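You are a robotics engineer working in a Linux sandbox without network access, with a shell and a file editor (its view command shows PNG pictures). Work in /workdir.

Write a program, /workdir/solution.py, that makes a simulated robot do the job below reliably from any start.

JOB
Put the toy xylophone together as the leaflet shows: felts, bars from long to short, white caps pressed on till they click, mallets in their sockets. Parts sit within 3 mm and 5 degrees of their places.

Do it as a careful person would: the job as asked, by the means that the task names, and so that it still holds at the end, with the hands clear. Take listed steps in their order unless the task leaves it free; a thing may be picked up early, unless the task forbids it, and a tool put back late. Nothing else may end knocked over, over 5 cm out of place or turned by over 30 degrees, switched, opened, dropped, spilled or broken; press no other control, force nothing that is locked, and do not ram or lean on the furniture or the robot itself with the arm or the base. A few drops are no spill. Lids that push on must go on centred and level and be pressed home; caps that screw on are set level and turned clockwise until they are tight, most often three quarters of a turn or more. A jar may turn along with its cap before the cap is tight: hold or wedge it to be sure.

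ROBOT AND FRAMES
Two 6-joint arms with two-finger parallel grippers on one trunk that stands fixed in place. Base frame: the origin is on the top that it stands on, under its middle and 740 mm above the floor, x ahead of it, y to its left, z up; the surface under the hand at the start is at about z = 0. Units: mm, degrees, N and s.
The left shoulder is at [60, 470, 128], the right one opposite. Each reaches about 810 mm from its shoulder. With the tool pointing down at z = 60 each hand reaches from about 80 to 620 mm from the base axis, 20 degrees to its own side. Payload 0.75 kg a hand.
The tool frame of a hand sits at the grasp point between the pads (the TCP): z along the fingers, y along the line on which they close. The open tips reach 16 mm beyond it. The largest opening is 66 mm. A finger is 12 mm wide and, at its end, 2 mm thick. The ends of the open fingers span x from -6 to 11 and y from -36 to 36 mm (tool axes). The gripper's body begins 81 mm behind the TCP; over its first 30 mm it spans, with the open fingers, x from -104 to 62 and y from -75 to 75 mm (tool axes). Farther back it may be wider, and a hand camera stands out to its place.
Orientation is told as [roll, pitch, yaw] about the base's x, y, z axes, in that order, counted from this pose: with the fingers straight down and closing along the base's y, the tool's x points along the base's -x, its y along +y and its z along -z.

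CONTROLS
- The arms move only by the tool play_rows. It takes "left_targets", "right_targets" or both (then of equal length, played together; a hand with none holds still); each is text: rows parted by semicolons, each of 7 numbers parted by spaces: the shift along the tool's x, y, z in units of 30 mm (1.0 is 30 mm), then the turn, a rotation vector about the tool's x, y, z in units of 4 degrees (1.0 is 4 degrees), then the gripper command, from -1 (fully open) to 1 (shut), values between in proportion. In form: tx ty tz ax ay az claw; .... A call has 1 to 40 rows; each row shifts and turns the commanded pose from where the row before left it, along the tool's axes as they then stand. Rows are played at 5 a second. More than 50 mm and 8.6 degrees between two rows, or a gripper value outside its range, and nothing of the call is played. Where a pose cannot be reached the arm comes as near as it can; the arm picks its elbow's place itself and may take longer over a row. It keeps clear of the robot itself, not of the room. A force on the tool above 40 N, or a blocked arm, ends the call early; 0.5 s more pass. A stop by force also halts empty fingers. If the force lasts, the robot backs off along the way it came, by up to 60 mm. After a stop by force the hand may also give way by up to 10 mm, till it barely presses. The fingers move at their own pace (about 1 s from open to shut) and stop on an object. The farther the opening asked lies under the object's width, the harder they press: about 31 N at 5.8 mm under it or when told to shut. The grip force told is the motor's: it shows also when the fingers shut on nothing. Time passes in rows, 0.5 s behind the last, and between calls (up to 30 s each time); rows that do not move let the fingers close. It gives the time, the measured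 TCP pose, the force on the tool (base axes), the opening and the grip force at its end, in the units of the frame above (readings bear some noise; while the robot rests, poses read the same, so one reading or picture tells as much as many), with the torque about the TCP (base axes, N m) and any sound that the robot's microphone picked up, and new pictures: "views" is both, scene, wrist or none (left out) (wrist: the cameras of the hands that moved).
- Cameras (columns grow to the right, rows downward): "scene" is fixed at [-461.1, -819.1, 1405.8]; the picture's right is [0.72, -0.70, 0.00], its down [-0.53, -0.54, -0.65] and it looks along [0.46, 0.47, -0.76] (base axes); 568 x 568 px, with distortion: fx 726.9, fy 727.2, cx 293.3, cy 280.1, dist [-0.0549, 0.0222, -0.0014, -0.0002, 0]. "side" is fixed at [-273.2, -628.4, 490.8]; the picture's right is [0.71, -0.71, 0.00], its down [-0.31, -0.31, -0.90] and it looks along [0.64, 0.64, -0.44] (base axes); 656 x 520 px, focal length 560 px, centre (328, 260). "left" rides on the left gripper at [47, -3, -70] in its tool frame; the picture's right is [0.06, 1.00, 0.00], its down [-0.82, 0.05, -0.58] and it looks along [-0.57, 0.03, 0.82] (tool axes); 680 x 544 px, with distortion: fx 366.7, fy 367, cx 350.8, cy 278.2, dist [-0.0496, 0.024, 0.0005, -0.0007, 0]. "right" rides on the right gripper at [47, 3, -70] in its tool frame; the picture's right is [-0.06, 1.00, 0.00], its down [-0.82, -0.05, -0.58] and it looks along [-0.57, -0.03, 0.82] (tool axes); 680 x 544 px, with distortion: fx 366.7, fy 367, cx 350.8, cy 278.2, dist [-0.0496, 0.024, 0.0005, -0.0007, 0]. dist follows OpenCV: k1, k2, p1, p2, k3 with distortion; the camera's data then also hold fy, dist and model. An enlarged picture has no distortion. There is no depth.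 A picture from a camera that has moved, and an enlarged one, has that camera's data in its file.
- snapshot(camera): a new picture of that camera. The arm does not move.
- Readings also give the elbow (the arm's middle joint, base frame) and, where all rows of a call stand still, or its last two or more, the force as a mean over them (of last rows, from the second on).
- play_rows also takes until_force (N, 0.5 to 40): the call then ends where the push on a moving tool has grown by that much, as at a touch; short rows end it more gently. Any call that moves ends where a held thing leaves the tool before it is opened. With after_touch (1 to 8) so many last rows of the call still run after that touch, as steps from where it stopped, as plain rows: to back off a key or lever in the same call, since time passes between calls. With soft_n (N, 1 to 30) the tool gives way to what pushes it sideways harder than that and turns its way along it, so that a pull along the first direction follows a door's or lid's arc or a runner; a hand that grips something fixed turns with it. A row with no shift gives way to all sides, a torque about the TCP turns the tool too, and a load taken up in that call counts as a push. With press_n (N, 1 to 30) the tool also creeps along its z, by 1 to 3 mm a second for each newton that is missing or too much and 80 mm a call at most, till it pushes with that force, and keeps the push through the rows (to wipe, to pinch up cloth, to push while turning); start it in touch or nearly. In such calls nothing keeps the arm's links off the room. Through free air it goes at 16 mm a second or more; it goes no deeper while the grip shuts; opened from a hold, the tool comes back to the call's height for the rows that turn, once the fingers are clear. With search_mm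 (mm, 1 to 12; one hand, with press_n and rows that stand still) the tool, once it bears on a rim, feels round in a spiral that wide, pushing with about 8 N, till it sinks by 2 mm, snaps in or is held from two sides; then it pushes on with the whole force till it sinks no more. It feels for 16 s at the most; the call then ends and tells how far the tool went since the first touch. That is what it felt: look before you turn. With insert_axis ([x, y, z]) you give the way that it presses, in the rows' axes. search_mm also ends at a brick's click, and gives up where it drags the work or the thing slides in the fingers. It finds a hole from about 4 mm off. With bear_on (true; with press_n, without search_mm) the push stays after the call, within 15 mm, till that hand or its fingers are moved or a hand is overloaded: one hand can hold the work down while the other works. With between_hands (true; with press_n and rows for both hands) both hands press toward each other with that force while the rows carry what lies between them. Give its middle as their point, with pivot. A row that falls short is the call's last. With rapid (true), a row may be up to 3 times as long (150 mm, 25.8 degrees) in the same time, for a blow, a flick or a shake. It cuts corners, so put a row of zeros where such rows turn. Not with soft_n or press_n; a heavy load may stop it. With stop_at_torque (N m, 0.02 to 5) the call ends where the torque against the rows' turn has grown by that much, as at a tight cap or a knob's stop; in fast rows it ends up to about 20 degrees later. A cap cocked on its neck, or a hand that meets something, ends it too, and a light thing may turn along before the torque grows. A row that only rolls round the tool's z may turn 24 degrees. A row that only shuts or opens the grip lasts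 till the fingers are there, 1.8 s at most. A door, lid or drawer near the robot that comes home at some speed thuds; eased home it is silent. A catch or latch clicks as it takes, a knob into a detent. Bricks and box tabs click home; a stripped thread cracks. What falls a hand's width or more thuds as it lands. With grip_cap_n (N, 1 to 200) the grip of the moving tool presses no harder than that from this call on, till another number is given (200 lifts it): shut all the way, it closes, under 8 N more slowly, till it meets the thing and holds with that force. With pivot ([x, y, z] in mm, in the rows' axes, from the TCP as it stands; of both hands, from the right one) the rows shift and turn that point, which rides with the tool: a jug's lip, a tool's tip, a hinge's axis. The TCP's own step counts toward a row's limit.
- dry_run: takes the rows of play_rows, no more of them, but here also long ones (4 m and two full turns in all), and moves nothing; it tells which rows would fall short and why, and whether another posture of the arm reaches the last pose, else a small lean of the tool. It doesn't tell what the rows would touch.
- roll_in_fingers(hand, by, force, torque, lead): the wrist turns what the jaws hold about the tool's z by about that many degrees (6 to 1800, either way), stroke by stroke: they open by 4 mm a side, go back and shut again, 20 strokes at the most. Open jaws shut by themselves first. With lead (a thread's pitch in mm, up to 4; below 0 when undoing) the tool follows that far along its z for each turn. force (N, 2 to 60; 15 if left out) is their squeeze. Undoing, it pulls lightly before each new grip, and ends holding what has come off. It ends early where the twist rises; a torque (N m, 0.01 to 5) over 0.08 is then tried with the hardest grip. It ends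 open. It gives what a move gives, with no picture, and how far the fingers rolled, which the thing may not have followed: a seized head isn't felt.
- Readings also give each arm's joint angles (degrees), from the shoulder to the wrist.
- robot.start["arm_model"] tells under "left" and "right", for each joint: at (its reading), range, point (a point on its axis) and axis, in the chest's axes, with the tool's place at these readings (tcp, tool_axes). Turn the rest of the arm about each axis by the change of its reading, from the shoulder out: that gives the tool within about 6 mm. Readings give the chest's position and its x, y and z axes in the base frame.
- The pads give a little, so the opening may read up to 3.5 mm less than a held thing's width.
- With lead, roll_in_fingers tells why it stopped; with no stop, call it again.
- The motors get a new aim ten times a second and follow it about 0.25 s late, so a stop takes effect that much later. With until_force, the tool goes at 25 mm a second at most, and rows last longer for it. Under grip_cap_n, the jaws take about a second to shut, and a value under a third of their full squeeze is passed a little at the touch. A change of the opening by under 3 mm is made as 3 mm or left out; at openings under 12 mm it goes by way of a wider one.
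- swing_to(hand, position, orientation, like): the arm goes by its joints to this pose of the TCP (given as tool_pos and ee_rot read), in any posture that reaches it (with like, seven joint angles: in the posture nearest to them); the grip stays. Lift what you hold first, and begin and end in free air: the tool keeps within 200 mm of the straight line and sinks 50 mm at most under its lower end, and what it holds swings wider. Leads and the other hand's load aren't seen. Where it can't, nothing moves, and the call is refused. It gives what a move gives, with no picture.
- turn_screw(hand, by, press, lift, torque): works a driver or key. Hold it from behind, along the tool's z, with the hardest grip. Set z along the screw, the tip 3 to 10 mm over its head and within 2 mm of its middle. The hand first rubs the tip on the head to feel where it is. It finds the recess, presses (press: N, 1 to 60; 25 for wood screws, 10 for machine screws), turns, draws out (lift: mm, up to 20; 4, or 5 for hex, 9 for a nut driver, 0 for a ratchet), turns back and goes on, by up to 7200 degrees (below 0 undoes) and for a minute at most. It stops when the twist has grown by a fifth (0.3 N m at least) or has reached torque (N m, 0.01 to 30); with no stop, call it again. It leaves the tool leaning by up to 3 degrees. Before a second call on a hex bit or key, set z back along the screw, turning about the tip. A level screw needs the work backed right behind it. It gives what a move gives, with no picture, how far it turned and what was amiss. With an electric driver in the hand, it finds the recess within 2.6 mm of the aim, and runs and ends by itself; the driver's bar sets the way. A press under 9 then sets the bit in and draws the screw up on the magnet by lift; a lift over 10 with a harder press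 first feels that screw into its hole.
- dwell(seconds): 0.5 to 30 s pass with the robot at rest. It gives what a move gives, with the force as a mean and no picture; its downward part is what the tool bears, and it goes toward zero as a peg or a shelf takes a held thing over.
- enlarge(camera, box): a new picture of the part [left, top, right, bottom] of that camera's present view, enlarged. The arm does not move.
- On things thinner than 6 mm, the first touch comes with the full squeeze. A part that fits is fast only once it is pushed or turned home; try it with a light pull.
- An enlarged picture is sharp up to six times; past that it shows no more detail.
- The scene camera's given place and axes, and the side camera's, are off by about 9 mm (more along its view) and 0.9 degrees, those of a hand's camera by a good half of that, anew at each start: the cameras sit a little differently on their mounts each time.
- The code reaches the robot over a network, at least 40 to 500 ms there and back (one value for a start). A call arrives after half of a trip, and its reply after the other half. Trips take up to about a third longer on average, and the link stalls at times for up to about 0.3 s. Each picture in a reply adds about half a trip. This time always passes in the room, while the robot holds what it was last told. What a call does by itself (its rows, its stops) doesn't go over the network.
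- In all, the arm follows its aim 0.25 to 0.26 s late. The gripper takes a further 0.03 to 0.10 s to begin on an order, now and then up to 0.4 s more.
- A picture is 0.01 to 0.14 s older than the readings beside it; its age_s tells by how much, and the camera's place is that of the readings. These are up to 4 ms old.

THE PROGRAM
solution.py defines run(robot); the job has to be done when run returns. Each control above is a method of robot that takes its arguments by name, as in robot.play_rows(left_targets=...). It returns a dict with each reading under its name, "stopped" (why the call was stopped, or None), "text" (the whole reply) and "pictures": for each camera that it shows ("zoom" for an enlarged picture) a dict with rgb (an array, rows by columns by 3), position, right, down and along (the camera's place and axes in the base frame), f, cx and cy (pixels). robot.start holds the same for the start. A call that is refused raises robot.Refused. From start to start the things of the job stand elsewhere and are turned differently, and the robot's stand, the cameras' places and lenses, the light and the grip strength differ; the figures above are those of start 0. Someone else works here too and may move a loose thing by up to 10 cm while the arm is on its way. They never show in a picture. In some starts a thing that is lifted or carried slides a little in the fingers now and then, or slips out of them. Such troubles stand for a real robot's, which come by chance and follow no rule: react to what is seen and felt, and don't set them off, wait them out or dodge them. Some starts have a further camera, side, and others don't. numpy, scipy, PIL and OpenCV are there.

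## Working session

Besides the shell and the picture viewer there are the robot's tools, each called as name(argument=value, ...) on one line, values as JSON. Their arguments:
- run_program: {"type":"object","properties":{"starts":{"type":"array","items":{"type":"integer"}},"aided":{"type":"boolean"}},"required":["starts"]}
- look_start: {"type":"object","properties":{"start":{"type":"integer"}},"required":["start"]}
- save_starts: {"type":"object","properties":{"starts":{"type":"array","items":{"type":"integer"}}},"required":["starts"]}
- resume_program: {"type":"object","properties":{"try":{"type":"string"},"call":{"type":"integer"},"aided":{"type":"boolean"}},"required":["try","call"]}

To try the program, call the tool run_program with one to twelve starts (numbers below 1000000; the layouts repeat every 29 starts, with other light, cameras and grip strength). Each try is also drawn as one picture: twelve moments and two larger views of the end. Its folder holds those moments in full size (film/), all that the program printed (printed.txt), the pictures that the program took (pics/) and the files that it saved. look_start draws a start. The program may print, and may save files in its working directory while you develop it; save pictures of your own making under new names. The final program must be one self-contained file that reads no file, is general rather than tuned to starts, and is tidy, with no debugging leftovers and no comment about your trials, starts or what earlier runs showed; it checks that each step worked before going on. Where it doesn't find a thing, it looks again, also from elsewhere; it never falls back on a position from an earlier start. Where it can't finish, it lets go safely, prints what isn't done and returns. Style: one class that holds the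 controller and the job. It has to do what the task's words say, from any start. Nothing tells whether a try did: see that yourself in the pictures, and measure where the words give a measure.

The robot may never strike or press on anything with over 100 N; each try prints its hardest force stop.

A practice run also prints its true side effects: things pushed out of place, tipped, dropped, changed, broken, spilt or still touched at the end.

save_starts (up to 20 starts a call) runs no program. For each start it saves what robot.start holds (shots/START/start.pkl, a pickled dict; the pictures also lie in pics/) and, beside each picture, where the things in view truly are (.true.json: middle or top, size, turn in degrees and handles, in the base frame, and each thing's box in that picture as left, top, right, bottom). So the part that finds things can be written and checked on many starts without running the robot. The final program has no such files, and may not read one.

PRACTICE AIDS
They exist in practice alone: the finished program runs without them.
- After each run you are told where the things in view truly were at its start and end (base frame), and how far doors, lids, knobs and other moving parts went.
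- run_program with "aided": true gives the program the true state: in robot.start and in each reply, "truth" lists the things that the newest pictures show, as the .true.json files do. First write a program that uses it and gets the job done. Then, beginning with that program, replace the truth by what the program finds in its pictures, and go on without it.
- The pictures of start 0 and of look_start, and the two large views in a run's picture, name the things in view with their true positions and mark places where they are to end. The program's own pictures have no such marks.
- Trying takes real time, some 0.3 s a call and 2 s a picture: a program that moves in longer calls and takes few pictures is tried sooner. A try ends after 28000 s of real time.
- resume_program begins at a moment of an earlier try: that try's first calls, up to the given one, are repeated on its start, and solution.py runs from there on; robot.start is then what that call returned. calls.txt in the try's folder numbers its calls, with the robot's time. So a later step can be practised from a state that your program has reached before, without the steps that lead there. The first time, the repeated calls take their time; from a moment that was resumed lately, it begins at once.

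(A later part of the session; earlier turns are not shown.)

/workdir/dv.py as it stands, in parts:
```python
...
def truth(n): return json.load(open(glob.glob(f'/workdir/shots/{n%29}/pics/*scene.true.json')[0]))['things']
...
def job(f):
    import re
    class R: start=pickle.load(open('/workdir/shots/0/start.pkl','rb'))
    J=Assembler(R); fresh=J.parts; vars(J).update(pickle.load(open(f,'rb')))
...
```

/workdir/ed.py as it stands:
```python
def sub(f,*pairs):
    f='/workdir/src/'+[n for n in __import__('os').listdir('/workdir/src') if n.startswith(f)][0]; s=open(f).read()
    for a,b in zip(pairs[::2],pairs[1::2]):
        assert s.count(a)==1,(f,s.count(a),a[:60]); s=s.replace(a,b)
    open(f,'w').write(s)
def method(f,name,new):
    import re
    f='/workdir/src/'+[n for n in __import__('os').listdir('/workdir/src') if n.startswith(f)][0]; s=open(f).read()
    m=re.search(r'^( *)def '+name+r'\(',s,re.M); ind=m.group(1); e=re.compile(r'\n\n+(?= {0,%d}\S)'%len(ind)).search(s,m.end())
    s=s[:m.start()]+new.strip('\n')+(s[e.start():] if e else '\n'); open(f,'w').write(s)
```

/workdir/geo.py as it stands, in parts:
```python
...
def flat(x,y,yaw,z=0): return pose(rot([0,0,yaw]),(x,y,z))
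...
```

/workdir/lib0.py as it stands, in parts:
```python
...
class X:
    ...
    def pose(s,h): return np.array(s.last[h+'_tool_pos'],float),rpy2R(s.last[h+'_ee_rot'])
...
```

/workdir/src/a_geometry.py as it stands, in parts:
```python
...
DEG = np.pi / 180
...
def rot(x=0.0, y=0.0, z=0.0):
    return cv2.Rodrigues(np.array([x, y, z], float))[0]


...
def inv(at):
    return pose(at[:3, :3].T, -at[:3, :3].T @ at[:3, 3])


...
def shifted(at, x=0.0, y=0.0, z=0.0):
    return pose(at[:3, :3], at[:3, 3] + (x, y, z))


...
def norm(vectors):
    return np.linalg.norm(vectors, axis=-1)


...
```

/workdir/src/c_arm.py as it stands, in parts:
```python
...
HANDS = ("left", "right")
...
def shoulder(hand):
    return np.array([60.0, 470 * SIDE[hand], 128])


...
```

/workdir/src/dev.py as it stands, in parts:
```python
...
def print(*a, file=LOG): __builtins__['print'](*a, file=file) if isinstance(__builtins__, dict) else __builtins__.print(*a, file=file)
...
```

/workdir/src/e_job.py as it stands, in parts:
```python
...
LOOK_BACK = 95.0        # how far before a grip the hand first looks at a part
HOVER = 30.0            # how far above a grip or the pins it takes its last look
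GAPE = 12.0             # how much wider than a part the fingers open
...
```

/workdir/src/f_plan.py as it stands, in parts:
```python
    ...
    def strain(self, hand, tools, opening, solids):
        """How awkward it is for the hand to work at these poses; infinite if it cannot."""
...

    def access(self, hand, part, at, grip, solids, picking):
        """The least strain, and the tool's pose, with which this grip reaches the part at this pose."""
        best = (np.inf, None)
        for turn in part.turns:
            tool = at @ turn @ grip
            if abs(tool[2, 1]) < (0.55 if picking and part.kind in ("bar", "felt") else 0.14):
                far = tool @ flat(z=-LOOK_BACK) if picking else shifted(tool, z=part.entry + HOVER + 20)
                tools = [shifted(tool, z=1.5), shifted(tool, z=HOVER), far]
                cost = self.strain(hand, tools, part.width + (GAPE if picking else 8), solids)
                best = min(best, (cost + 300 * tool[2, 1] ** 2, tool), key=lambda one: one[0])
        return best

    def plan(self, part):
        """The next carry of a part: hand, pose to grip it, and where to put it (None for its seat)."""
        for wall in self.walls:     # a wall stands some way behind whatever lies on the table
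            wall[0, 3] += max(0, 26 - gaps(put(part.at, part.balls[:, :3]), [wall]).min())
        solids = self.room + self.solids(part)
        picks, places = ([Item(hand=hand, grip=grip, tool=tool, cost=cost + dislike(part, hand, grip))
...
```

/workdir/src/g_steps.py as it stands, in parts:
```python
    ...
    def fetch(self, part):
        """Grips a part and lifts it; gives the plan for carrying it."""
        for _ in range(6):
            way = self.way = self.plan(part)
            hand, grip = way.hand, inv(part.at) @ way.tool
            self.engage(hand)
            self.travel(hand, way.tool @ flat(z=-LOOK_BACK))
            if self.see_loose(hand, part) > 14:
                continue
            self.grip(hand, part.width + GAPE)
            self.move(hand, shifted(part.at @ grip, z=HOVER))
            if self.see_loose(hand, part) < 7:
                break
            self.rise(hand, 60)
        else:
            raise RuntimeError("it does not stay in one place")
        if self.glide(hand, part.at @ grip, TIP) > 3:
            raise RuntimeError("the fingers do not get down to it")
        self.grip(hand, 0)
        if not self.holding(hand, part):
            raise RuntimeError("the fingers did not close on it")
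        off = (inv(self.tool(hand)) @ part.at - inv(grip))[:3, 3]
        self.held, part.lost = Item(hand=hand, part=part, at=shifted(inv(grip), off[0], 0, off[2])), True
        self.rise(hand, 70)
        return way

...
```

```bash
cd /workdir && cat src/e_job.py; cat t20.py; cat build.sh; cat dv.py
```

```text
# ---------------------------------------------------------------- the job

LOCKED = 0.6            # the share of an outline that must match in a picture
LOOK_BACK = 95.0        # how far before a grip the hand first looks at a part
HOVER = 30.0            # how far above a grip or the pins it takes its last look
GAPE = 12.0             # how much wider than a part the fingers open
AREA = ((-80, -540), (780, 780))        # the corners of what is charted


class Assembler:
    """Drives both arms and builds the xylophone. A step that goes wrong raises RuntimeError."""

    def __init__(self, robot):
        self.robot, self.reading = robot, robot.start
        self.errors = {hand: np.zeros(12) for hand in HANDS}    # offsets of the joints, then of the camera
        self.usual_tone, self.chance = {}, np.random.default_rng(1)
        self.frame, self.leaflet = frame(), leaflet()
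        self.parts = ([felt(i) for i in range(2)] + [bar(i) for i in range(8)]
                      + [cap(i) for i in range(8)] + [mallet(i) for i in range(2)])
        self.screens = own_body()               # solids that hide parts of the table
        self.walls = []
        self.room = bounds() + own_body()       # all solids that stand still
        self.open_table = None                  # for each cell of the chart, the free room around it
        self.working, self.way, self.held, self.clicked = HANDS[0], None, None, False

    # ------------------------------------------------------------ readings and motion

    def act(self, control, **arguments):
        try:
            self.reading = getattr(self.robot, control)(**arguments)
        except self.robot.Refused as refusal:
            raise RuntimeError(f"refused: {refusal}") from None
        self.clicked |= any(sound in str(self.reading.get("heard")) for sound in ("snap", "click"))
        if self.reading["stopped"]:
            raise RuntimeError(f"stopped: {self.reading['stopped']}")

    def joints(self, hand):
        turn = Rotation.from_euler("xyz", self.reading[hand + "_ee_rot"], degrees=True).as_matrix()
        q = backward(hand, pose(turn @ DOWN, self.reading[hand + "_tool_pos"]))
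        return np.delete(self.reading[hand + "_joint angles"], 2) * mirror(hand) * DEG if q is None else q

    def tool(self, hand):
        """Where the tool truly is."""
        return forward(hand, self.joints(hand) + self.errors[hand][:6])

    def opening(self, hand):
        return self.reading[hand + "_grip_width"]

    def posture(self, hand, tool):
        q = backward(hand, tool)
        if q is None:
            raise RuntimeError("out of reach")
        return q

    def swing(self, hand, q):
        """Commands the joints, as they read, to q."""
        q = np.clip(q, LOWEST, HIGHEST)
        tool = forward(hand, q)
        angles = Rotation.from_matrix(tool[:3, :3] @ DOWN).as_euler("xyz", degrees=True)
        self.act("swing_to", hand=hand, position=tool[:3, 3].tolist(), orientation=angles.tolist(),
                 like=np.insert(q * mirror(hand) / DEG, 2, 0).tolist())

    def reach(self, hand, q):
        """Brings the joints truly to q, allowing for their offsets and friction."""
        q = q - self.errors[hand][:6]
        self.swing(hand, q + trailing(hand, q, q - self.joints(hand)))

    def move(self, hand, tool):
        self.reach(hand, self.posture(hand, tool))

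    def travel(self, hand, tool):
        """Goes to a pose of the tool by a way that is free."""
        here = self.joints(hand) + self.errors[hand][:6]
        for goal in self.route(hand, here, self.posture(hand, tool)):
            pieces = int(abs((goal - here) / (30, 30, 30, 50, 40, 100)).max() / DEG) + 1
            for q in np.linspace(here, goal, pieces + 1)[1:]:
                self.reach(hand, q)
            here = goal

    def rise(self, hand, height):
        """Goes straight up from where the tool is, as far as it can."""
        start = self.tool(hand)
        for step in np.linspace(0, height, int(height / 45) + 2)[1:]:
            q = backward(hand, shifted(start, z=step))
            if leeway(q) > 2:
                self.reach(hand, q)

    def glide(self, hand, goal, lead, entry=0.0, give=4.5):
        """Lowers the tool in short steps, keeping its lead point on the line down to the goal.

        Below the height entry it stops at a click, or where it trails the command by give more
        than in free air; it then takes the push off. Gives the height at which it ended.
        """
        q = self.posture(hand, goal)
        lag = trailing(hand, q, q - self.posture(hand, shifted(goal, z=8))) - self.errors[hand][:6]
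        target = put(goal, lead)
        level = height = put(self.tool(hand), lead)[2] - target[2]
        bias, easy, turn, slack = np.zeros(2), np.zeros(2), np.eye(3), 0.0

        def command(aside, up):
            aim = pose(turn @ goal[:3, :3], target + (*aside, up)) @ inv(pose(place=lead))
            self.swing(hand, self.posture(hand, aim) + lag)
            return self.tool(hand)

        while height > 0.4:
            level -= min(max(height, 1), np.clip(min(abs(height - entry), height + 3) / 2.5, 2, 6))
            tool = command(bias, level)
            miss = put(tool, lead) - target
            height = miss[2]
            held_up, free = height - level - slack, height > entry + 1.5
            if held_up > (12 if free else give) or self.clicked or norm(self.reading[hand + "_force"]) > 33:
                command(easy, height - slack)
                break
            if free and (held_up < 2.5 or height > entry + 12):
                slack = height - level
                turn = rot(*0.5 * Rotation.from_matrix(goal[:3, :3] @ tool[:3, :3].T).as_rotvec()) @ turn
            bias = bias - (0.5 if height > entry - 2 else 0.3) * miss[:2]
            easy = bias if held_up < 2 else easy
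        return height

    def grip(self, hand, opening):
        self.act("play_rows", **{hand + "_targets": ";".join([f"0 0 0 0 0 0 {1 - opening / 33:.3f}"] * 3)})

    def park(self):
        self.travel(self.working, pose(DOWN, (280, 440 * SIDE[self.working], 300)))

    def engage(self, hand):
        """Gives the work to one hand; the other one waits at its side of the table."""
        if self.working != hand:
            self.park()
        self.working = hand

    # ------------------------------------------------------------ seeing

    def look(self, hand):
        picture = self.robot.snapshot(camera=hand)["pictures"][hand]
        rgb, q = np.asarray(picture["rgb"]), self.joints(hand)
        axes = Rotation.from_matrix(np.array([picture["right"], picture["down"], picture["along"]]).T)
        lab = cv2.cvtColor(np.float32(rgb) / 255, cv2.COLOR_RGB2Lab)
        view = Item(hand=hand, q=q, opening=self.opening(hand),
                    mount=inv(forward(hand, q)) @ pose(axes.as_matrix(), picture["position"]),
                    focal=np.array([picture["f"], picture.get("fy", picture["f"])]),
                    centre=np.array([picture["cx"], picture["cy"]]) - 0.5, dist=picture.get("dist", [0] * 5),
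                    soft=cv2.GaussianBlur(rgb, (0, 0), 0.8), lab=np.int16(cv2.GaussianBlur(lab, (0, 0), 0.7) * 64))
        return self.settle(view)

    def settle(self, view):
        """Brings a view up to date with what is known of its camera."""
        errors = self.errors[view.hand]
        view.eye, view.free = true_eye(view, errors), free_pixels(view, view.mount @ twist(errors[6:]))
        if view.hand in self.usual_tone:
            view.table = table_tone(view, self.usual_tone[view.hand])
        return view

    def pan(self, hand, place):
        """Pictures all round from one place above the table; they also tell the table's tone."""
        views = []
        for yaw in range(-100, 201, 50):
            self.travel(hand, pose(rot(z=-SIDE[hand] * yaw * DEG) @ DOWN, place))
            views.append(self.look(hand))
        self.usual_tone[hand] = np.median([tones(view.soft[:150:3, ::3].reshape(-1, 3)) for view in views], (0, 1))
        return [self.settle(view) for view in views]

    def tour(self, hand, at, length, distance, count):
        """Pictures of one place from several sides; viewpoints that the arm does not get to are left out."""
        views = []
        for tool in self.viewpoints(hand, at, length, distance, count):
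            try:
                self.engage(hand)
                self.travel(hand, tool)
                views.append(self.look(hand))
            except RuntimeError as trouble:
                print(f"on the way to a viewpoint: {trouble}")
        return views

    def survey(self):
        """Looks over the whole table, calibrates the arms and finds everything."""
        views = []
        for x, y, z in ((290, 300, 330), (360, 250, 300)):
            for hand in HANDS:
                self.travel(hand, pose(DOWN, (x, y * SIDE[hand], z)))
            for hand in HANDS:
                views += self.pan(hand, (x, y * SIDE[hand], z))
            sights = self.first_sights(views)
            if sights:
                break
        else:
            raise RuntimeError("the frame is not in sight")
        self.map_room(views)
        self.working, close = HANDS[1], []
        for hand in HANDS:
            for view in self.tour(hand, self.frame.at, 110, 160, 7):
                found = self.spot(view, self.frame, doubt(self.frame.at, view.eye, 1.0, 6))
                sights += [(view, found)] * bool(found)
                close.append(view)
            self.calibrate(sights, views + close)
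            views += self.tour(hand, flat(600, 390 * SIDE[hand]), 30, 230, 3)
        self.frame.lost = False
        self.find_parts(views + close, self.map_room(views))

    def first_sights(self, views):
        """Finds the frame in the pictures of the uncalibrated cameras, and calibrates on them."""
        for rough in matches(chart(views, *AREA), self.frame, 3, 0.1):
            middle, sights = rough.at[:2, 3], []
            for view in views:
                if in_sight(view, put(inv(view.eye) @ flat(*middle), circle(80, 10))).mean() > 0.35:
                    for match in matches(chart([view], middle - 260, middle + 260), self.frame, 1, 0.1):
                        found = pinned(view, self.frame, match.at, doubt(match.at, match.at, 3, 12))
                        sights += [(view, found)] * int(found.share > LOCKED + 0.03)
            if sights:
                self.calibrate(sights, views)
                return sights
        return []

    def calibrate(self, sights, views):
        """Fits both arms to the sights of the frame, leaving out those that disagree."""
        while True:
            last = sights[-1][1].at
            self.errors, self.frame.at, misfits = calibrated(sights, flat(*last[:2, 3], 0, heading(last)))
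            if misfits.max() < 8 or len(sights) < 3:
                break
            del sights[misfits.argmax()]
        for view in views:
            self.settle(view)

    def map_room(self, views):
        """Finds the leaflet and the ends of the table; gives the chart of what lies between."""
        plan, sheet, found = chart(views, *AREA), self.leaflet, []
        for match in matches(plan, sheet, 3):
            guess = match.at if match.at[:2, 1] @ match.at[:2, 3] > 0 else match.at @ flat(yaw=np.pi)
            for view in best_views(views, sheet, guess, []):
                seen = fit(view, sheet.shape, guess, doubt(guess, guess, (0.7, 0.7, 4), (20, 12, 3)), [], WIDE)
                found.append((seen.share ** 2 * seen.count * match.score, seen.at))
        self.screens = own_body()
        if found:
            sheet.at = max(found, key=lambda item: item[0])[1]
            stand = np.r_[corners((-216, 216), (-9, 190), (0,)), corners((-216, 216), (143, 160), (264,))]
            self.screens.append(solid(put(sheet.at, stand)))
        plan = chart(views, *AREA, self.screens)
        table = cv2.morphologyEx(np.uint8(plan.bare), cv2.MORPH_OPEN, np.ones((15, 15)))
        ahead, left = (plan.low[axis] + CELL * np.flatnonzero(table.sum(axis) * CELL > 200).max() for axis in (0, 1))
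        self.walls = list(np.array([[[-1, 0, 0, ahead]], [[0, -1, 0, left - 10]], [[0, 0.7, 0.7, 0.7 * 500]]]))
        self.room = bounds() + self.screens + self.walls
        return plan

    def find_parts(self, views, plan):
        """Gives each part its pose; like parts go to the seats that lie in the same order."""
        for part in self.parts:
            for match in matches(plan, part, 1, 0.05) if part.kind == "bar" else ():
                part.at, part.lost = match.at, bool(match.score < 0.35)
        for kind, axis in (("felt", 0), ("mallet", 0), ("cap", 1)):
            alike = [part for part in self.parts if part.kind == kind]
            found = matches(plan, alike[0], len(alike), 0.3)
            if kind == "cap":
                found = true_caps(views, alike[0], matches(plan, alike[0], 20), self.screens + self.solids())
            for part, match in zip(sorted(alike, key=lambda part: self.seat(part)[axis, 3]),
                                   sorted(found[:len(alike)], key=lambda match: match.at[axis, 3])):
                part.at, part.lost = match.at, kind == "cap" and bool(match.score < 0.45)
        table = cv2.medianBlur(np.uint8(plan.bare), 7)

        def paint(part, at, border, bare):
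            _, low, high, wide = part.patches[0]
            patch = put(at, corners((low - border, high + border), (-wide - border, wide + border), (0,)))[:, :2]
            cv2.fillConvexPoly(table, cv2.convexHull(np.int32((patch - plan.low) / CELL)), bare)

        for part in self.parts:
            if not part.lost and part.kind in ("bar", "cap"):
                paint(part, part.at, 16, 1)
        for part in self.parts:
            if part.kind == "bar":
                paint(part, self.seat(part), 12, 0)
        self.open_table = cv2.distanceTransform(table, cv2.DIST_L2, 3) * CELL

    def seat(self, part):
        return self.frame.at @ part.seat

    def built(self, weight):
        """The frame with all that sits on it; the weight is that of these parts' edges."""
        seated = [part for part in self.parts if part.done]
        shape = joined(self.frame.shape, *(moved(part.seat, part.shape, weight) for part in seated))
        bars = [(part.patches[0][0], part.seat[0, 3] - 12, part.seat[0, 3] + 12, part.patches[0][2])
                for part in seated if part.kind == "bar"]
        whole = thing("frame", "frame", shape, 0.0, bars[::3] or self.frame.patches)
        whole.at, whole.level = self.frame.at, 45.0 if bars else 9.0
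        return whole

    def solids(self, *without):
        """The solids of the frame with what sits on it, and of the loose parts."""
        things = [part for part in self.parts if not part.lost and not part.done]
        return [placed(item.at, faces) for item in things + [self.built(0)]
                if item.at is not None and item.name not in [other.name for other in without]
                for faces in item.shape.solids]

    def spot(self, view, part, spread):
        """The part in this picture, at its known pose or else close by; None if it is not there."""
        others, middle = self.solids(part), part.at[:2, 3]

        def guesses():
            yield from ((part.at, spread, rounds) for rounds in (NEAR, WIDE))
            if not tipped(part, part.at):
                yield from ((part.at @ flat(y=aside), spread, NEAR) for aside in (-8, 8))
                for match in matches(chart([view], middle - 300, middle + 300, self.screens), part, 6):
                    if norm(match.at[:2, 3] - middle) < 130 and self.unclaimed(part, match.at):
                        yield match.at, doubt(match.at, match.at, (1, 1, 4), (8, 8, 3)), WIDE

        for guess, doubts, rounds in guesses():
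            found = pinned(view, part, guess, doubts, others, rounds)
            if found.share > LOCKED - 0.08 * tipped(part, guess) and found.count > 25:
                if part is self.frame or tipped(part, guess) or coloured(view, part, found.at) > 0.3:
                    return found
        return None

    def possible(self, part, at):
        """Whether a part can lie at this pose: on the table, inside nothing, and not in mid-air."""
        room = gaps(put(at, part.balls[:, :3]), self.room[:1] + self.screens + self.solids(part))
        within = at[0, 3] > AREA[0][0] and gaps(at[None, :3, 3], self.walls).min() > -50
        return within and room[:, 0].min() > 0 and -3 < room.min() < 18

    def unclaimed(self, part, at):
        """Whether no like part is known to be at this pose, nor has the part twice been missed there."""
        places = [self.seat(other) if other.done else other.at for other in self.parts
                  if other is not part and other.patches == part.patches and (other.done or not other.lost)]
        return (all(norm(put(place, part.balls[:, :3])[:, :2] - at[:2, 3]).min() > 14 for place in places)
                and sum(norm(place[:2, 3] - at[:2, 3]) < 14 for place in part.missed) < 2)

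    def search(self, part):
        """Looks for a lost part from all sides around its last place, then ever farther from there."""
        hands = [hand for hand in HANDS if not self.held or self.held.hand != hand]
        last = (self.frame.at if part.at is None else part.at)[:2, 3]
        regions = sorted(corners((130, 380, 620), (-380, -130, 130, 420)), key=lambda xy: norm(xy - last))
        for index, middle in enumerate([last] + regions):
            for hand in sorted(hands, key=lambda one: -SIDE[one] * middle[1]):
                views = self.tour(hand, flat(*middle), 30, 230, 3 if index else 4)
                if views and self.pick_out(part, views, middle):
                    if part.kind == "cap":
                        closer = self.tour(hand, flat(*part.at[:2, 3], -25), 0, 150, 5)
                        self.pick_out(part, closer or views, part.at[:2, 3], 40)
                    return
                if views and index:
                    break
        raise RuntimeError(f"the {part.name} is nowhere to be seen")

    def pick_out(self, part, views, middle, reach=300):
        """Finds a part in these views, however it has come to lie; tells whether it did."""
        sought = self.built(0.5) if part is self.frame else part
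        others, best = self.screens + self.solids(part), (0.0, None)
        places = [[part.at if part is self.frame else self.seat(part)]]
        for level in (sought.level,) if part is self.frame else (9.0, 45.0):
            plan = chart(views, middle - reach, middle + reach, self.screens, level)
            found = matches(plan, sought, 20 if part.kind == "cap" else 3)
            if part.kind == "cap":
                found = true_caps(views, part, [match for match in found if self.unclaimed(part, match.at)], others)
            places += [postures(sought, shifted(match.at, z=0 if part is self.frame else level - 9))
                       for match in found if self.unclaimed(part, match.at)][:3]
        for guesses in places:
            near = best_views(views, sought, guesses[0], others, 5 if part.kind == "cap" else 3)
            for guess in guesses:
                score, at = agreed(near, sought, guess, others)
                if at is not None and part is not self.frame:
                    score *= 10 if self.seated(part, at) else self.possible(part, at)
                best = max(best, (score, at), key=lambda one: one[0])
        if best[1] is not None:
            part.at, part.lost = best[1], False
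        return best[1] is not None
from dv import *
import sys
def why(J,hand,tools,opening,solids):
    if tools[0][2,2]>-np.cos(72*DEG): return 'lean'
    Q=[backward(hand,t) for t in tools]
    if any(q is None for q in Q): return 'far'
    if min(map(leeway,Q))<4: return 'limit'
    if max(norm(links(hand,q)[2]-shoulder(hand)) for q in Q)>598: return 'span'
    if min(q[4] for q in Q)<10*DEG: return 'wrist'
    if np.ptp(Q,axis=0).max()>1: return 'ptp'
    for k,q in enumerate(Q):
        r=clearance(hand,q,hand_balls(opening),solids)
        if r.min()<0: return 'hit%d(%d) %.0f'%(r.argmin(),k,r.min())
    return 'ok %.1f'%J.strain(hand,tools,opening,solids)
if sys.argv[1].isdigit():
    class R: start=pickle.load(open('shots/0/start.pkl','rb'))
    J=Assembler(R); A,at=calsurvey(int(sys.argv[1])); J.frame.at=at; J.find_parts(A,J.map_room(A))
else: J=job(sys.argv[1])
for q in J.parts[:int(sys.argv[2])]: q.done=True
p=J.parts[int(sys.argv[2])]; solids=J.room+J.solids(p); print(p.name,p.at[:3,3],heading(p.at)/DEG,len(J.room),len(solids))
for picking,at in ((True,p.at),):
  for h in HANDS:
    out=[]
    for g in p.grasps:
        W=[]
        for t in p.turns:
            T=at@t@g
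            if abs(T[2,1])<.14: W.append(why(J,h,[shifted(T,z=1.5),shifted(T,z=HOVER),T@flat(z=-LOOK_BACK) if picking else shifted(T,z=p.entry+HOVER+20)],p.width+GAPE if picking else p.width+8,solids))
        hits=sorted([w for w in W if w[:3]=='hit'],key=lambda w:-float(w.split()[1])); ok=sorted(w for w in W if w[:2]=='ok')
        out.append(','.join(ok[:1] or (hits[:2]+sorted(set(w for w in W if w[:3]!='hit')))))
    print(picking,h,' | '.join(out))
#!/bin/bash
# build.sh [STOP [RESUME [extra.py]]]   |   build.sh final
cd /workdir
if [ "$1" = final ]; then cat src/[a-h]_*.py > solution.py
else (cat src/[a-h]_*.py; echo; echo "STOP=${1:-99}; RESUME='$2'"; cat src/dev.py $3) > solution.py; fi
python -m py_compile solution.py
import glob,json,pickle,time
exec(''.join(open(f).read() for f in sorted(glob.glob('/workdir/src/[a-g]_*.py'))))
np.set_printoptions(precision=2,suppress=True,linewidth=160)
def truth(n): return json.load(open(glob.glob(f'/workdir/shots/{n%29}/pics/*scene.true.json')[0]))['things']
def tpose(t,z=None): return flat(*t['centre'][:2],t['centre'][2] if z is None else z,t['yaw']*DEG)
def loadview(f):
    d=pickle.load(open(f+'.pkl','rb')); c=d['cam']; h=d['hand']; r=d['read']; rgb=cv2.imread(f+'.png')[:,:,::-1].copy()
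    T=pose(Rotation.from_euler('xyz',r[h+'_ee_rot'],degrees=True).as_matrix()@DOWN,r[h+'_tool_pos'])
    U,_,V=np.linalg.svd(np.array([c['right'],c['down'],c['along']]).T); eye=pose(U@V,c['position'])
    v=Item(hand=h,rgb=rgb,eye=eye,read=eye,mount=inv(T)@eye,q=backward(h,T),focal=np.array([c['f'],c.get('fy',c['f'])]),centre=np.array([c['cx'],c['cy']])-.5,dist=np.array(c.get('dist',[0]*5)),opening=r[h+'_grip_width'])
    prep(v); v.free=free_pixels(v,v.mount); return v
def survey(n):
    V={h:[loadview(f'/workdir/runs/016_start{n}/{h}{k}') for k in range(7)] for h in HANDS}
    for h,vs in V.items():
        t=np.median(np.concatenate([tones(v.soft[:150:3,::3].reshape(-1,3)) for v in vs]),0)
        for v in vs: v.table=table_tone(v,t)
    return V
def show(plan):
    t=plan.tone+np.float32([4.55,.25,.28]); g=t[...,0]-(t[...,1]-t[...,2])/3
    return np.uint8(np.clip(np.exp(np.dstack([g-t[...,2],g,g+t[...,1]]))-8,0,255)*plan.seen[...,None])
def overlay(v,items,sc=1):
    im=cv2.resize(v.rgb[:,:,::-1],None,fx=sc,fy=sc,interpolation=cv2.INTER_CUBIC).copy()
    for shape,at,others in items:
        P,_=outline_points(v,shape,at,others)
        for x,y in (project(v,put(inv(v.eye)@at,P))+.5)*sc-.5: im[int(round(y)),int(round(x))]=(255,255,0)
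    return im
def calsurvey(n):
    E,at=pickle.load(open('/workdir/cal16.pkl','rb'))[n]; V=survey(n); A=V['left']+V['right']
    for v in A: v.eye=true_eye(v,E[v.hand]); v.free=free_pixels(v,v.mount@twist(E[v.hand][6:]))
    return A,at
NS=(0,1,2,3,5,8,12,14,16,20,24,26)
def job(f):
    import re
    class R: start=pickle.load(open('/workdir/shots/0/start.pkl','rb'))
    J=Assembler(R); fresh=J.parts; vars(J).update(pickle.load(open(f,'rb')))
    for p,g in zip(J.parts,fresh): vars(p).update({k:v for k,v in vars(g).items() if k not in('at','done','lost','stuck','failed','missed') or not hasattr(p,k)})
    J.screens=own_body()+[J.room[-4]]; J.room=bounds()+own_body()+J.room[-4:]; J.walls=J.room[-3:]; return J
def prep(v): v.soft=cv2.GaussianBlur(v.rgb,(0,0),.8); v.lab=np.int16(cv2.GaussianBlur(cv2.cvtColor(np.float32(v.rgb)/255,cv2.COLOR_RGB2Lab),(0,0),.7)*64)
```

```bash
cd /workdir && cat ed.py sum.sh && cat src/dev.py && python - <<'E'
from dv import *
for n in range(29):
    T=truth(n); out=[]
    for t in T:
        c=np.array(t['centre']); d=min(norm(c[:2]-shoulder(h)[:2]) for h in HANDS)
        if d>540 and c[2]<20: out.append('%s %.0f'%(t['name'],d))
    print(n,out)
E
```

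```text
def sub(f,*pairs):
    f='/workdir/src/'+[n for n in __import__('os').listdir('/workdir/src') if n.startswith(f)][0]; s=open(f).read()
    for a,b in zip(pairs[::2],pairs[1::2]):
        assert s.count(a)==1,(f,s.count(a),a[:60]); s=s.replace(a,b)
    open(f,'w').write(s)
def method(f,name,new):
    import re
    f='/workdir/src/'+[n for n in __import__('os').listdir('/workdir/src') if n.startswith(f)][0]; s=open(f).read()
    m=re.search(r'^( *)def '+name+r'\(',s,re.M); ind=m.group(1); e=re.compile(r'\n\n+(?= {0,%d}\S)'%len(ind)).search(s,m.end())
    s=s[:m.start()]+new.strip('\n')+(s[e.start():] if e else '\n'); open(f,'w').write(s)
#!/bin/bash
for d in runs/$1_start*; do echo "== $d $(grep END $d/log.txt) plans $(grep -c ' plan ' $d/log.txt) relays $(grep ' plan ' $d/log.txt | grep -vc None) push $(grep -c push_home $d/log.txt) thuds $(grep -c -i thud $d/log.txt)"; grep -E "TROUBLE|pick_out|Error|on withdrawing|^Cannot|viewpoint|topple" $d/log.txt | sed 's/array//g; s/(the readings.*//' | cut -c1-150 | head -${2:-8}; done


# ======================================================================== dev only
import pickle, time, traceback, sys
np.set_printoptions(precision=1, suppress=True, linewidth=200)
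_fit = fit
LOG = open('log.txt', 'w', buffering=1)
def log(*a): print(*a, file=LOG)
def fit(view, shape, guess, spread, others=(), rounds=NEAR):
    r = _fit(view, shape, guess, spread, others, rounds)
    if hasattr(view, 'n') and not getattr(view, 'quiet', 0):
        d = untwist(inv(guess) @ r.at); sd = np.sqrt(np.diag(r.spread))
        log('   fit', view.n, 'frame' if len(shape.solids) > 9 else 'part ', len(rounds), 'share %.2f n %d' % (r.share, r.count), 'd', d[:3] / DEG, d[3:], 'sd', np.array2string(np.r_[sd[:3] / DEG, sd[3:]], precision=2))
        view.fits.append((shape, r.at, list(others), r.share, guess, spread))
    return r
class Dev(Assembler):
    calls = 0; pics = 0; last = None; trace = None
    def act(self, control, **a):
        self.calls += 1
        try: Assembler.act(self, control, **a)
        finally:
            r = self.reading; extra = {k: v for k, v in r.items() if v and k != 'stops so far' and not k.startswith(('left_', 'right_', 'chest')) and k not in ('t', 'text', 'pictures') and 'joints allow' not in k}
            if extra: log('   EXTRA', self.calls, extra)
            if control != 'swing_to':
                h = self.working or 'left'; log('   %d %s' % (self.calls, control), 'w', r[h + '_grip_width'], 'F', r[h + '_force'], self.tool(h)[:3, 3])
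            if self.trace is not None: self.trace.append((self.tool(a['hand']), self.aim, self.joints(a['hand']), r[a['hand'] + '_force']))
    aim = None
    def swing(self, hand, q): self.aim = np.clip(q, LOWEST, HIGHEST); Assembler.swing(self, hand, q)
    def flush(self):
        v = self.last
        if v is not None:
            d = {k: x for k, x in vars(v).items() if k not in ('soft', 'lab', 'rgb', 'free')}; d['usual'] = self.usual_tone.get(v.hand); d['errors'] = self.errors[v.hand]
            pickle.dump({k: [(vars(f[0]),) + f[1:] for f in x] if k == 'fits' else x for k, x in d.items()}, open('p%03d.pkl' % v.n, 'wb')); cv2.imwrite('p%03d.png' % v.n, v.rgb[:, :, ::-1]); del v.rgb
        self.last = None
    def look(self, hand):
        self.flush(); self.calls += 1; self.pics += 1
        snap = self.robot.snapshot; got = []
        class Tap:
            def snapshot(_, **k): got.append(snap(**k)); return got[0]
        robot, self.robot = self.robot, Tap()
        try: v = Assembler.look(self, hand)
        finally: self.robot = robot
        v.rgb = np.asarray(got[0]['pictures'][hand]['rgb']); v.n = self.pics; v.fits = []; v.quiet = self.open_table is None; self.last = v
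        return v
    def glide(self, hand, goal, lead, entry=0.0, *a, **k):
        self.trace = []
        try: return Assembler.glide(self, hand, goal, lead, entry, *a, **k)
        finally:
            T, self.trace = self.trace, None
            E = np.array([put(t[0], lead) - put(goal, lead) for t in T]); C = np.array([put(forward(hand, t[1] + self.errors[hand][:6]), lead) - put(goal, lead) for t in T])
            if len(T):
                i = np.argmin(abs(E[:, 2] - entry)); ang = Rotation.from_matrix(T[i][0][:3, :3] @ goal[:3, :3].T).as_rotvec() / DEG
                log('   glide', hand, goal[:3, 3], 'entry %.0f end %.1f' % (entry, E[-1, 2]), 'miss', E[i, :2], 'ang', np.array2string(ang, precision=2), 'q', T[i][2] / DEG)
                log('      z ', E[:, 2]); log('      lag', E[:, 2] - C[:, 2]); log('      xy', norm(E[:, :2])); log('      Fz', np.array([t[3][2] for t in T]))
                pickle.dump((hand, goal, entry, lead, self.errors[hand], T), open('g%04d.pkl' % self.calls, 'wb'))
    def plan(self, part):
        w = Assembler.plan(self, part); log('  plan', part.name, w.hand, 'cost %.1f lean %.0f' % (w.cost, np.arccos(-w.tool[2, 2]) / DEG), 'at', part.at[:3, 3], 'stop', None if w.stop is None else w.stop[:3, 3]); return w
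    def calibrate(self, sights, views):
        n = len(sights); Assembler.calibrate(self, sights, views)
        log('calib', n, len(sights), self.frame.at[:2, 3], '%.2f' % (heading(self.frame.at) / DEG), *[np.r_[e[:9] / DEG, e[9:]] for e in self.errors.values()])
    def check(self, hand, part):
        try: Assembler.check(self, hand, part)
        finally: log('  check', part.name, not part.lost, self.clicked)
    def guarded(self, f, part):
        try: return f(self, part)
        except RuntimeError as e: log('TROUBLE', part.name, 'call', self.calls, 'pic', self.pics, e); self.save('t%04d' % self.calls); raise
    def advance(self, part): return self.guarded(Assembler.advance, part)
    def search(self, part): return self.guarded(Assembler.search, part)
    def make_room(self, part): log('  make_room', part.name); return self.guarded(Assembler.make_room, part)
    def recover(self):
        log('  recover', bool(self.held), self.opening(self.working), self.tool(self.working)[:3, 3])
        try: Assembler.recover(self)
        except RuntimeError as e: log('TROUBLE in recover', 'call', self.calls, 'pic', self.pics, e); raise
    def pick_out(self, part, views, *a):
        for v in views: v.quiet = 1
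        r = Assembler.pick_out(self, part, views, *a); log('  pick_out', part.name, [v.n for v in views], r, None if part.at is None else (part.at[:3, 3], part.at[2, :3]))
        if r: views[-1].fits.append((part.shape, part.at, [], 0, None, None))
        return r
    def topple(self, part): log('  topple', part.name); Assembler.topple(self, part)
    def push_home(self, part): log('  push_home', part.name); Assembler.push_home(self, part)
    def save(self, name):
        self.flush(); pickle.dump({k: v for k, v in vars(self).items() if k not in ('robot', 'reading')}, open(name + '.pkl', 'wb'))
    def persist(self, step, part):
        i = [p is part for p in self.parts].index(True)
        if part.done: return True
        if i >= STOP: raise SystemExit
        self.save(('s%02d' if step == self.advance else 'm%02d') % i); log('PART', i, part.name, 'call', self.calls, 't', self.reading['t'], time.strftime('%X'))
        return Assembler.persist(self, step, part)
    def survey(self):
        if RESUME:
            d = pickle.load(open('/workdir/runs/' + RESUME + '.pkl', 'rb')); fresh = self.parts; vars(self).update(d)
            for p, f in zip(self.parts, fresh): vars(p).update({k: v for k, v in vars(f).items() if k not in ('at', 'done', 'lost', 'stuck', 'failed', 'missed')})
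            self.frame.lost = False; self.screens = own_body() + [self.room[-4]]; self.room = bounds() + own_body() + self.room[-4:]; self.walls = self.room[-3:]
            for p in self.parts + [self.frame]: vars(p).setdefault('stuck', 0); vars(p).setdefault('failed', []); vars(p).setdefault('missed', [])
            return
        Assembler.survey(self); self.save('sur'); log('survey', [(p.name, 'LOST' * p.lost, None if p.at is None else p.at[:2, 3].round()) for p in self.parts], self.room[-3][0, 3], self.room[-2][0, 3])
def print(*a, file=LOG): __builtins__['print'](*a, file=file) if isinstance(__builtins__, dict) else __builtins__.print(*a, file=file)
def run(robot):
    job = Dev(robot)
    try: job.work()
    except SystemExit: pass
    except Exception: log(traceback.format_exc())
    job.save('send'); log('END call', job.calls, 'done', sum(p.done for p in job.parts)); print('done', sum(p.done for p in job.parts), file=sys.stdout)
0 ['felt strip 607', 'felt strip 639', 'pin cap 556']
1 ['felt strip 596', 'felt strip 629', 'red xylophone bar 596']
2 ['felt strip 556', 'felt strip 582']
3 ['felt strip 548', 'felt strip 580']
4 ['felt strip 547', 'felt strip 584']
5 ['felt strip 554', 'felt strip 588']
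6 ['felt strip 578', 'felt strip 609', 'pin cap 590']
7 ['felt strip 596', 'felt strip 627', 'teal xylophone bar 551']
8 ['felt strip 544', 'yellow xylophone bar 637', 'wooden mallet 565']
9 ['felt strip 576', 'felt strip 606']
10 ['felt strip 576', 'felt strip 606']
11 ['felt strip 557', 'felt strip 594', 'yellow xylophone bar 603', 'pin cap 657']
12 ['felt strip 576', 'felt strip 612', 'pin cap 614']
13 ['felt strip 585', 'felt strip 618']
14 ['felt strip 579', 'felt strip 607']
15 ['felt strip 561', 'wooden mallet 542', 'pin cap 551']
16 ['felt strip 553', 'wooden mallet 548']
17 ['felt strip 600', 'felt strip 633']
18 ['felt strip 592', 'felt strip 626', 'purple xylophone bar 592']
19 ['felt strip 558']
20 ['felt strip 545']
21 ['felt strip 552', 'felt strip 587']
22 ['felt strip 595', 'felt strip 628']
23 ['felt strip 585', 'felt strip 617', 'pink xylophone bar 583', 'pin cap 589']
24 ['felt strip 571', 'felt strip 603']
25 ['felt strip 560', 'felt strip 591']
26 ['felt strip 599', 'felt strip 634']
27 ['felt strip 598', 'felt strip 632', 'orange xylophone bar 570']
28 ['felt strip 606', 'felt strip 637']
```

```bash
cd /workdir && python - <<'E'
from ed import *
method('f_','access','''
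    def access(self, hand, part, at, grip, solids, picking):
        """The least strain, and the tool's pose, with which this grip reaches the part at this pose.

        A flat part can be picked up with the tool tilted across it: it turns to the pads as they close.
        """
        best, yielding = (np.inf, None), picking and part.kind in ("bar", "felt")
        for tilt, turn in product((0, 6, -6, 11, -11) if yielding else (0,), part.turns):
            tool = at @ turn @ pose(rot(x=tilt * DEG), (0, 0, abs(tilt) / 18)) @ grip
            askew = 300 * tool[2, 1] ** 2 + abs(tilt) / 2
            if abs(tool[2, 1]) < (0.55 if yielding else 0.14) and askew < best[0]:
                far = tool @ flat(z=-LOOK_BACK) if picking else shifted(tool, z=part.entry + HOVER + 20)
                tools = [shifted(tool, z=1.5), shifted(tool, z=HOVER), far]
                cost = self.strain(hand, tools, part.width + (GAPE if picking else 8), solids)
                best = min(best, (cost + askew, tool), key=lambda one: one[0])
        return best
''')
sub('g_','at=shifted(inv(grip), off[0], 0, off[2])), True','at=shifted(inv(way.grip), off[0], 0, off[2])), True')
E
cat > t30.py <<'E'
from dv import *
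import sys
J=job(sys.argv[1]); p=J.parts[int(sys.argv[2])]; p.failed=[]; t=time.time(); w=J.plan(p)
print(p.name,w.hand,'%.1f'%w.cost,'tilt %.1f lean %.1f'%(np.arcsin(w.tool[2,1])/DEG,np.arcsin(w.tool[2,0])/DEG),w.stop is not None,'%.1fs'%(time.time()-t))
E
python t30.py runs/034_start76/s08.pkl 8; grep -E "PART|TROUBLE" runs/034_start76/log.txt | sed -n 8,12p; awk 'length>118' src/[a-h]_*.py
```

```text
purple bar left 30.2 tilt -11.0 lean -19.6 False 0.5s
PART 7 blue bar call 461 t 471.3 03:55:59
PART 8 purple bar call 505 t 512.2 03:56:28
TROUBLE purple bar call 505 pic 73 neither hand can bring it to its place
TROUBLE purple bar call 524 pic 77 neither hand can bring it to its place
TROUBLE purple bar call 542 pic 81 neither hand can bring it to its place
```

```bash
cd /workdir && ./build.sh 9 034_start76/s08
```

```text
(no output)
```

resume_program(try="034_start76", call=505)

```text
start 76: the program ran to its end; ended at 561 s after 53 calls; force stops 0; side effects: none; picture: runs/035_start76/film.png
truly, at the start (base frame, mm): xylophone frame middle [355.0, 61.0, 28.0], turned -91.0 degrees; felt strip middle [463.0, 36.0, 13.0], turned -90.0 degrees; felt strip middle [511.0, 36.0, 13.0], turned -90.0 degrees; red xylophone bar middle [285.0, -285.0, 5.0], turned -99.0 degrees; orange xylophone bar middle [99.0, 117.0, 5.0], turned 119.0 degrees; yellow xylophone bar middle [178.0, -85.0, 5.0], turned 89.0 degrees; green xylophone bar middle [218.0, 349.0, 5.0], turned -52.0 degrees; teal xylophone bar middle [417.0, 350.0, 5.0], turned -177.0 degrees; blue xylophone bar middle [93.0, -242.0, 5.0], turned 70.0 degrees; purple xylophone bar middle [636.0, 333.0, 5.0], turned 71.0 degrees; pink xylophone bar middle [353.0, -212.0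, 5.0], turned -80.0 degrees; wooden mallet middle [430.0, -281.0, 15.0], turned 165.0 degrees; wooden mallet middle [473.0, -292.0, 15.0], turned -15.0 degrees; pin cap middle [396.0, 400.0, 7.0], turned 106.0 degrees; pin cap middle [357.0, 283.0, 7.0], turned -106.0 degrees; pin cap middle [300.0, 312.0, 7.0], turned 87.0 degrees
truly, at the end (base frame, mm): xylophone frame middle [355.0, 61.0, 28.0], turned -91.0 degrees; felt strip middle [316.0, 75.0, 33.0], turned -87.0 degrees; felt strip middle [397.0, 75.0, 33.0], turned -94.0 degrees; red xylophone bar middle [358.0, 207.0, 40.0], turned 179.0 degrees; orange xylophone bar middle [358.0, 169.0, 40.0], turned 179.0 degrees; yellow xylophone bar middle [357.0, 131.0, 40.0], turned 0.0 degrees; green xylophone bar middle [356.0, 94.0, 40.0], turned 179.0 degrees; teal xylophone bar middle [356.0, 56.0, 40.0], turned -1.0 degrees; blue xylophone bar middle [355.0, 18.0, 40.0], turned 179.0 degrees; purple xylophone bar middle [355.0, -19.0, 40.0], turned -1.0 degrees; pink xylophone bar middle [353.0, -212.0, 5.0], turned -80.0 degrees; wooden mallet middle [430.0, -281.0, 15.0], turned 165.0 degrees; wooden mallet middle [473.0, -292.0, 15.0], turned -15.0 degrees; pin cap middle [396.0, 400.0, 7.0], turned 106.0 degrees; pin cap middle [357.0, 283.0, 7.0], turned -106.0 degrees; pin cap middle [300.0, 312.0, 7.0], turned 87.0 degrees
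done 9
```

```bash
cd /workdir && cut -c1-170 runs/035_*/log.txt | head -50
```

```text
PART 8 purple bar call 505 t 512.3 06:16:02
  plan purple bar left cost 30.2 lean 23 at [632. 336.   5.] stop None
   fit 74 part  3 share 0.81 n 253 d [-0.5  0.2 -1.8] [-0.5 -3.5 -1.3] sd [0.37 0.36 0.14 0.54 0.11 0.6 ]
   513 play_rows w 36.0 F [-16.4, 6.7, -2.6] [610.5 330.9 109.1]
   fit 75 part  3 share 0.84 n 195 d [ 0.   0.2 -0.1] [ 0.1  1.3 -1.9] sd [0.39 0.31 0.13 0.33 0.07 0.36]
   glide left [638.3 356.4  18.6] entry 0 end 0.9 miss [-0.9 -0.4] ang [ 0.29  0.26 -0.34] q [-16.8  46.2  60.5  19.3  62.5 -96.4]
      z  [28.8 23.3 17.3 11.2  4.4  3.4  0.8  0.7  0.7  0.7  0.7  0.7  0.9  0.9]
      lag [-5.2 -4.7 -4.7 -4.8 -7.1 -6.1 -6.7 -5.8 -4.8 -3.8 -2.8 -1.8 -0.6 -6.1]
      xy [2.  0.9 0.5 0.5 1.  1.3 1.3 1.2 1.2 1.2 1.1 1.  0.9 0.7]
      Fz [ 3.9  4.   4.4  4.6  0.8  3.6  9.8  9.8  8.8 10.3 10.6 11.1 11.4  8.2]
   530 play_rows w 23.8 F [-1.2, -0.6, 4.0] [639.5 355.   18.7]
   fit 76 part  3 share 0.73 n 158 d [ 0.3 -0.6  0.9] [ 2.   0.9 -0.5] sd [0.67 0.33 0.09 0.38 0.06 0.2 ]
   fit 76 part  4 share 0.71 n 152 d [0.4 2.  0.7] [0.9 1.2 2. ] sd [1.2  0.33 0.09 0.42 0.08 0.21]
   fit 76 frame 3 share 0.71 n 447 d [ 0.  -0.4  0.2] [-2.1  3.2  0.8] sd [0.14 0.07 0.06 0.05 0.18 0.14]
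   fit 76 frame 1 share 0.76 n 280 d [-0.1  0.1  0.1] [ 0.2 -0.2 -0.1] sd [0.15 0.09 0.08 0.09 0.2  0.21]
   glide left [374.7 -18.1  57.5] entry 20 end -0.4 miss [-0.3  0. ] ang [-0.12  0.12  0.09] q [-62.   42.3  55.5  14.7  72.2 -63.9]
      z  [41.3 37.4 31.  25.8 21.4 21.3 19.6 18.1 14.9 13.8 11.6  8.6  4.5  1.7  0.8 -0.4]
      lag [-6.  -3.8 -4.2 -5.1 -7.3 -5.4 -5.1 -4.6 -5.8 -4.7 -4.4 -4.  -3.5 -3.3 -2.5 -2.7]
      xy [0.4 0.8 0.7 0.9 0.4 0.1 0.3 0.5 0.7 0.4 0.9 0.9 0.9 0.8 1.1 0.8]
      Fz [4.2 3.6 4.  2.9 3.2 3.7 3.8 4.3 4.6 4.2 4.9 3.6 4.8 5.  5.6 5.5]
   553 play_rows w 33.1 F [4.5, -8.1, 2.6] [374.2 -18.3  57.2]
   557 play_rows w 66.0 F [4.9, -9.9, -2.4] [371.6 -18.3 132.6]
   fit 77 frame 3 share 0.72 n 493 d [ 0.1 -0.4 -0.5] [ 1.4 -2.1  0.3] sd [0.16 0.08 0.06 0.06 0.18 0.17]
   fit 77 frame 1 share 0.76 n 262 d [-0.1  0.1  0.1] [ 0.2 -0.2 -0.1] sd [0.18 0.11 0.08 0.09 0.21 0.25]
   fit 77 part  3 share 0.83 n 174 d [ 0.1  0.3 -0.6] [-2.7 -1.   0.2] sd [1.33 0.73 0.19 0.46 0.14 0.8 ]
  check purple bar True False
END call 558 done 9
```

```bash
cd /workdir && ./build.sh && df -h . | tail -1
```

```text
/dev/vda        252G  5.6G   76G   7% /
```

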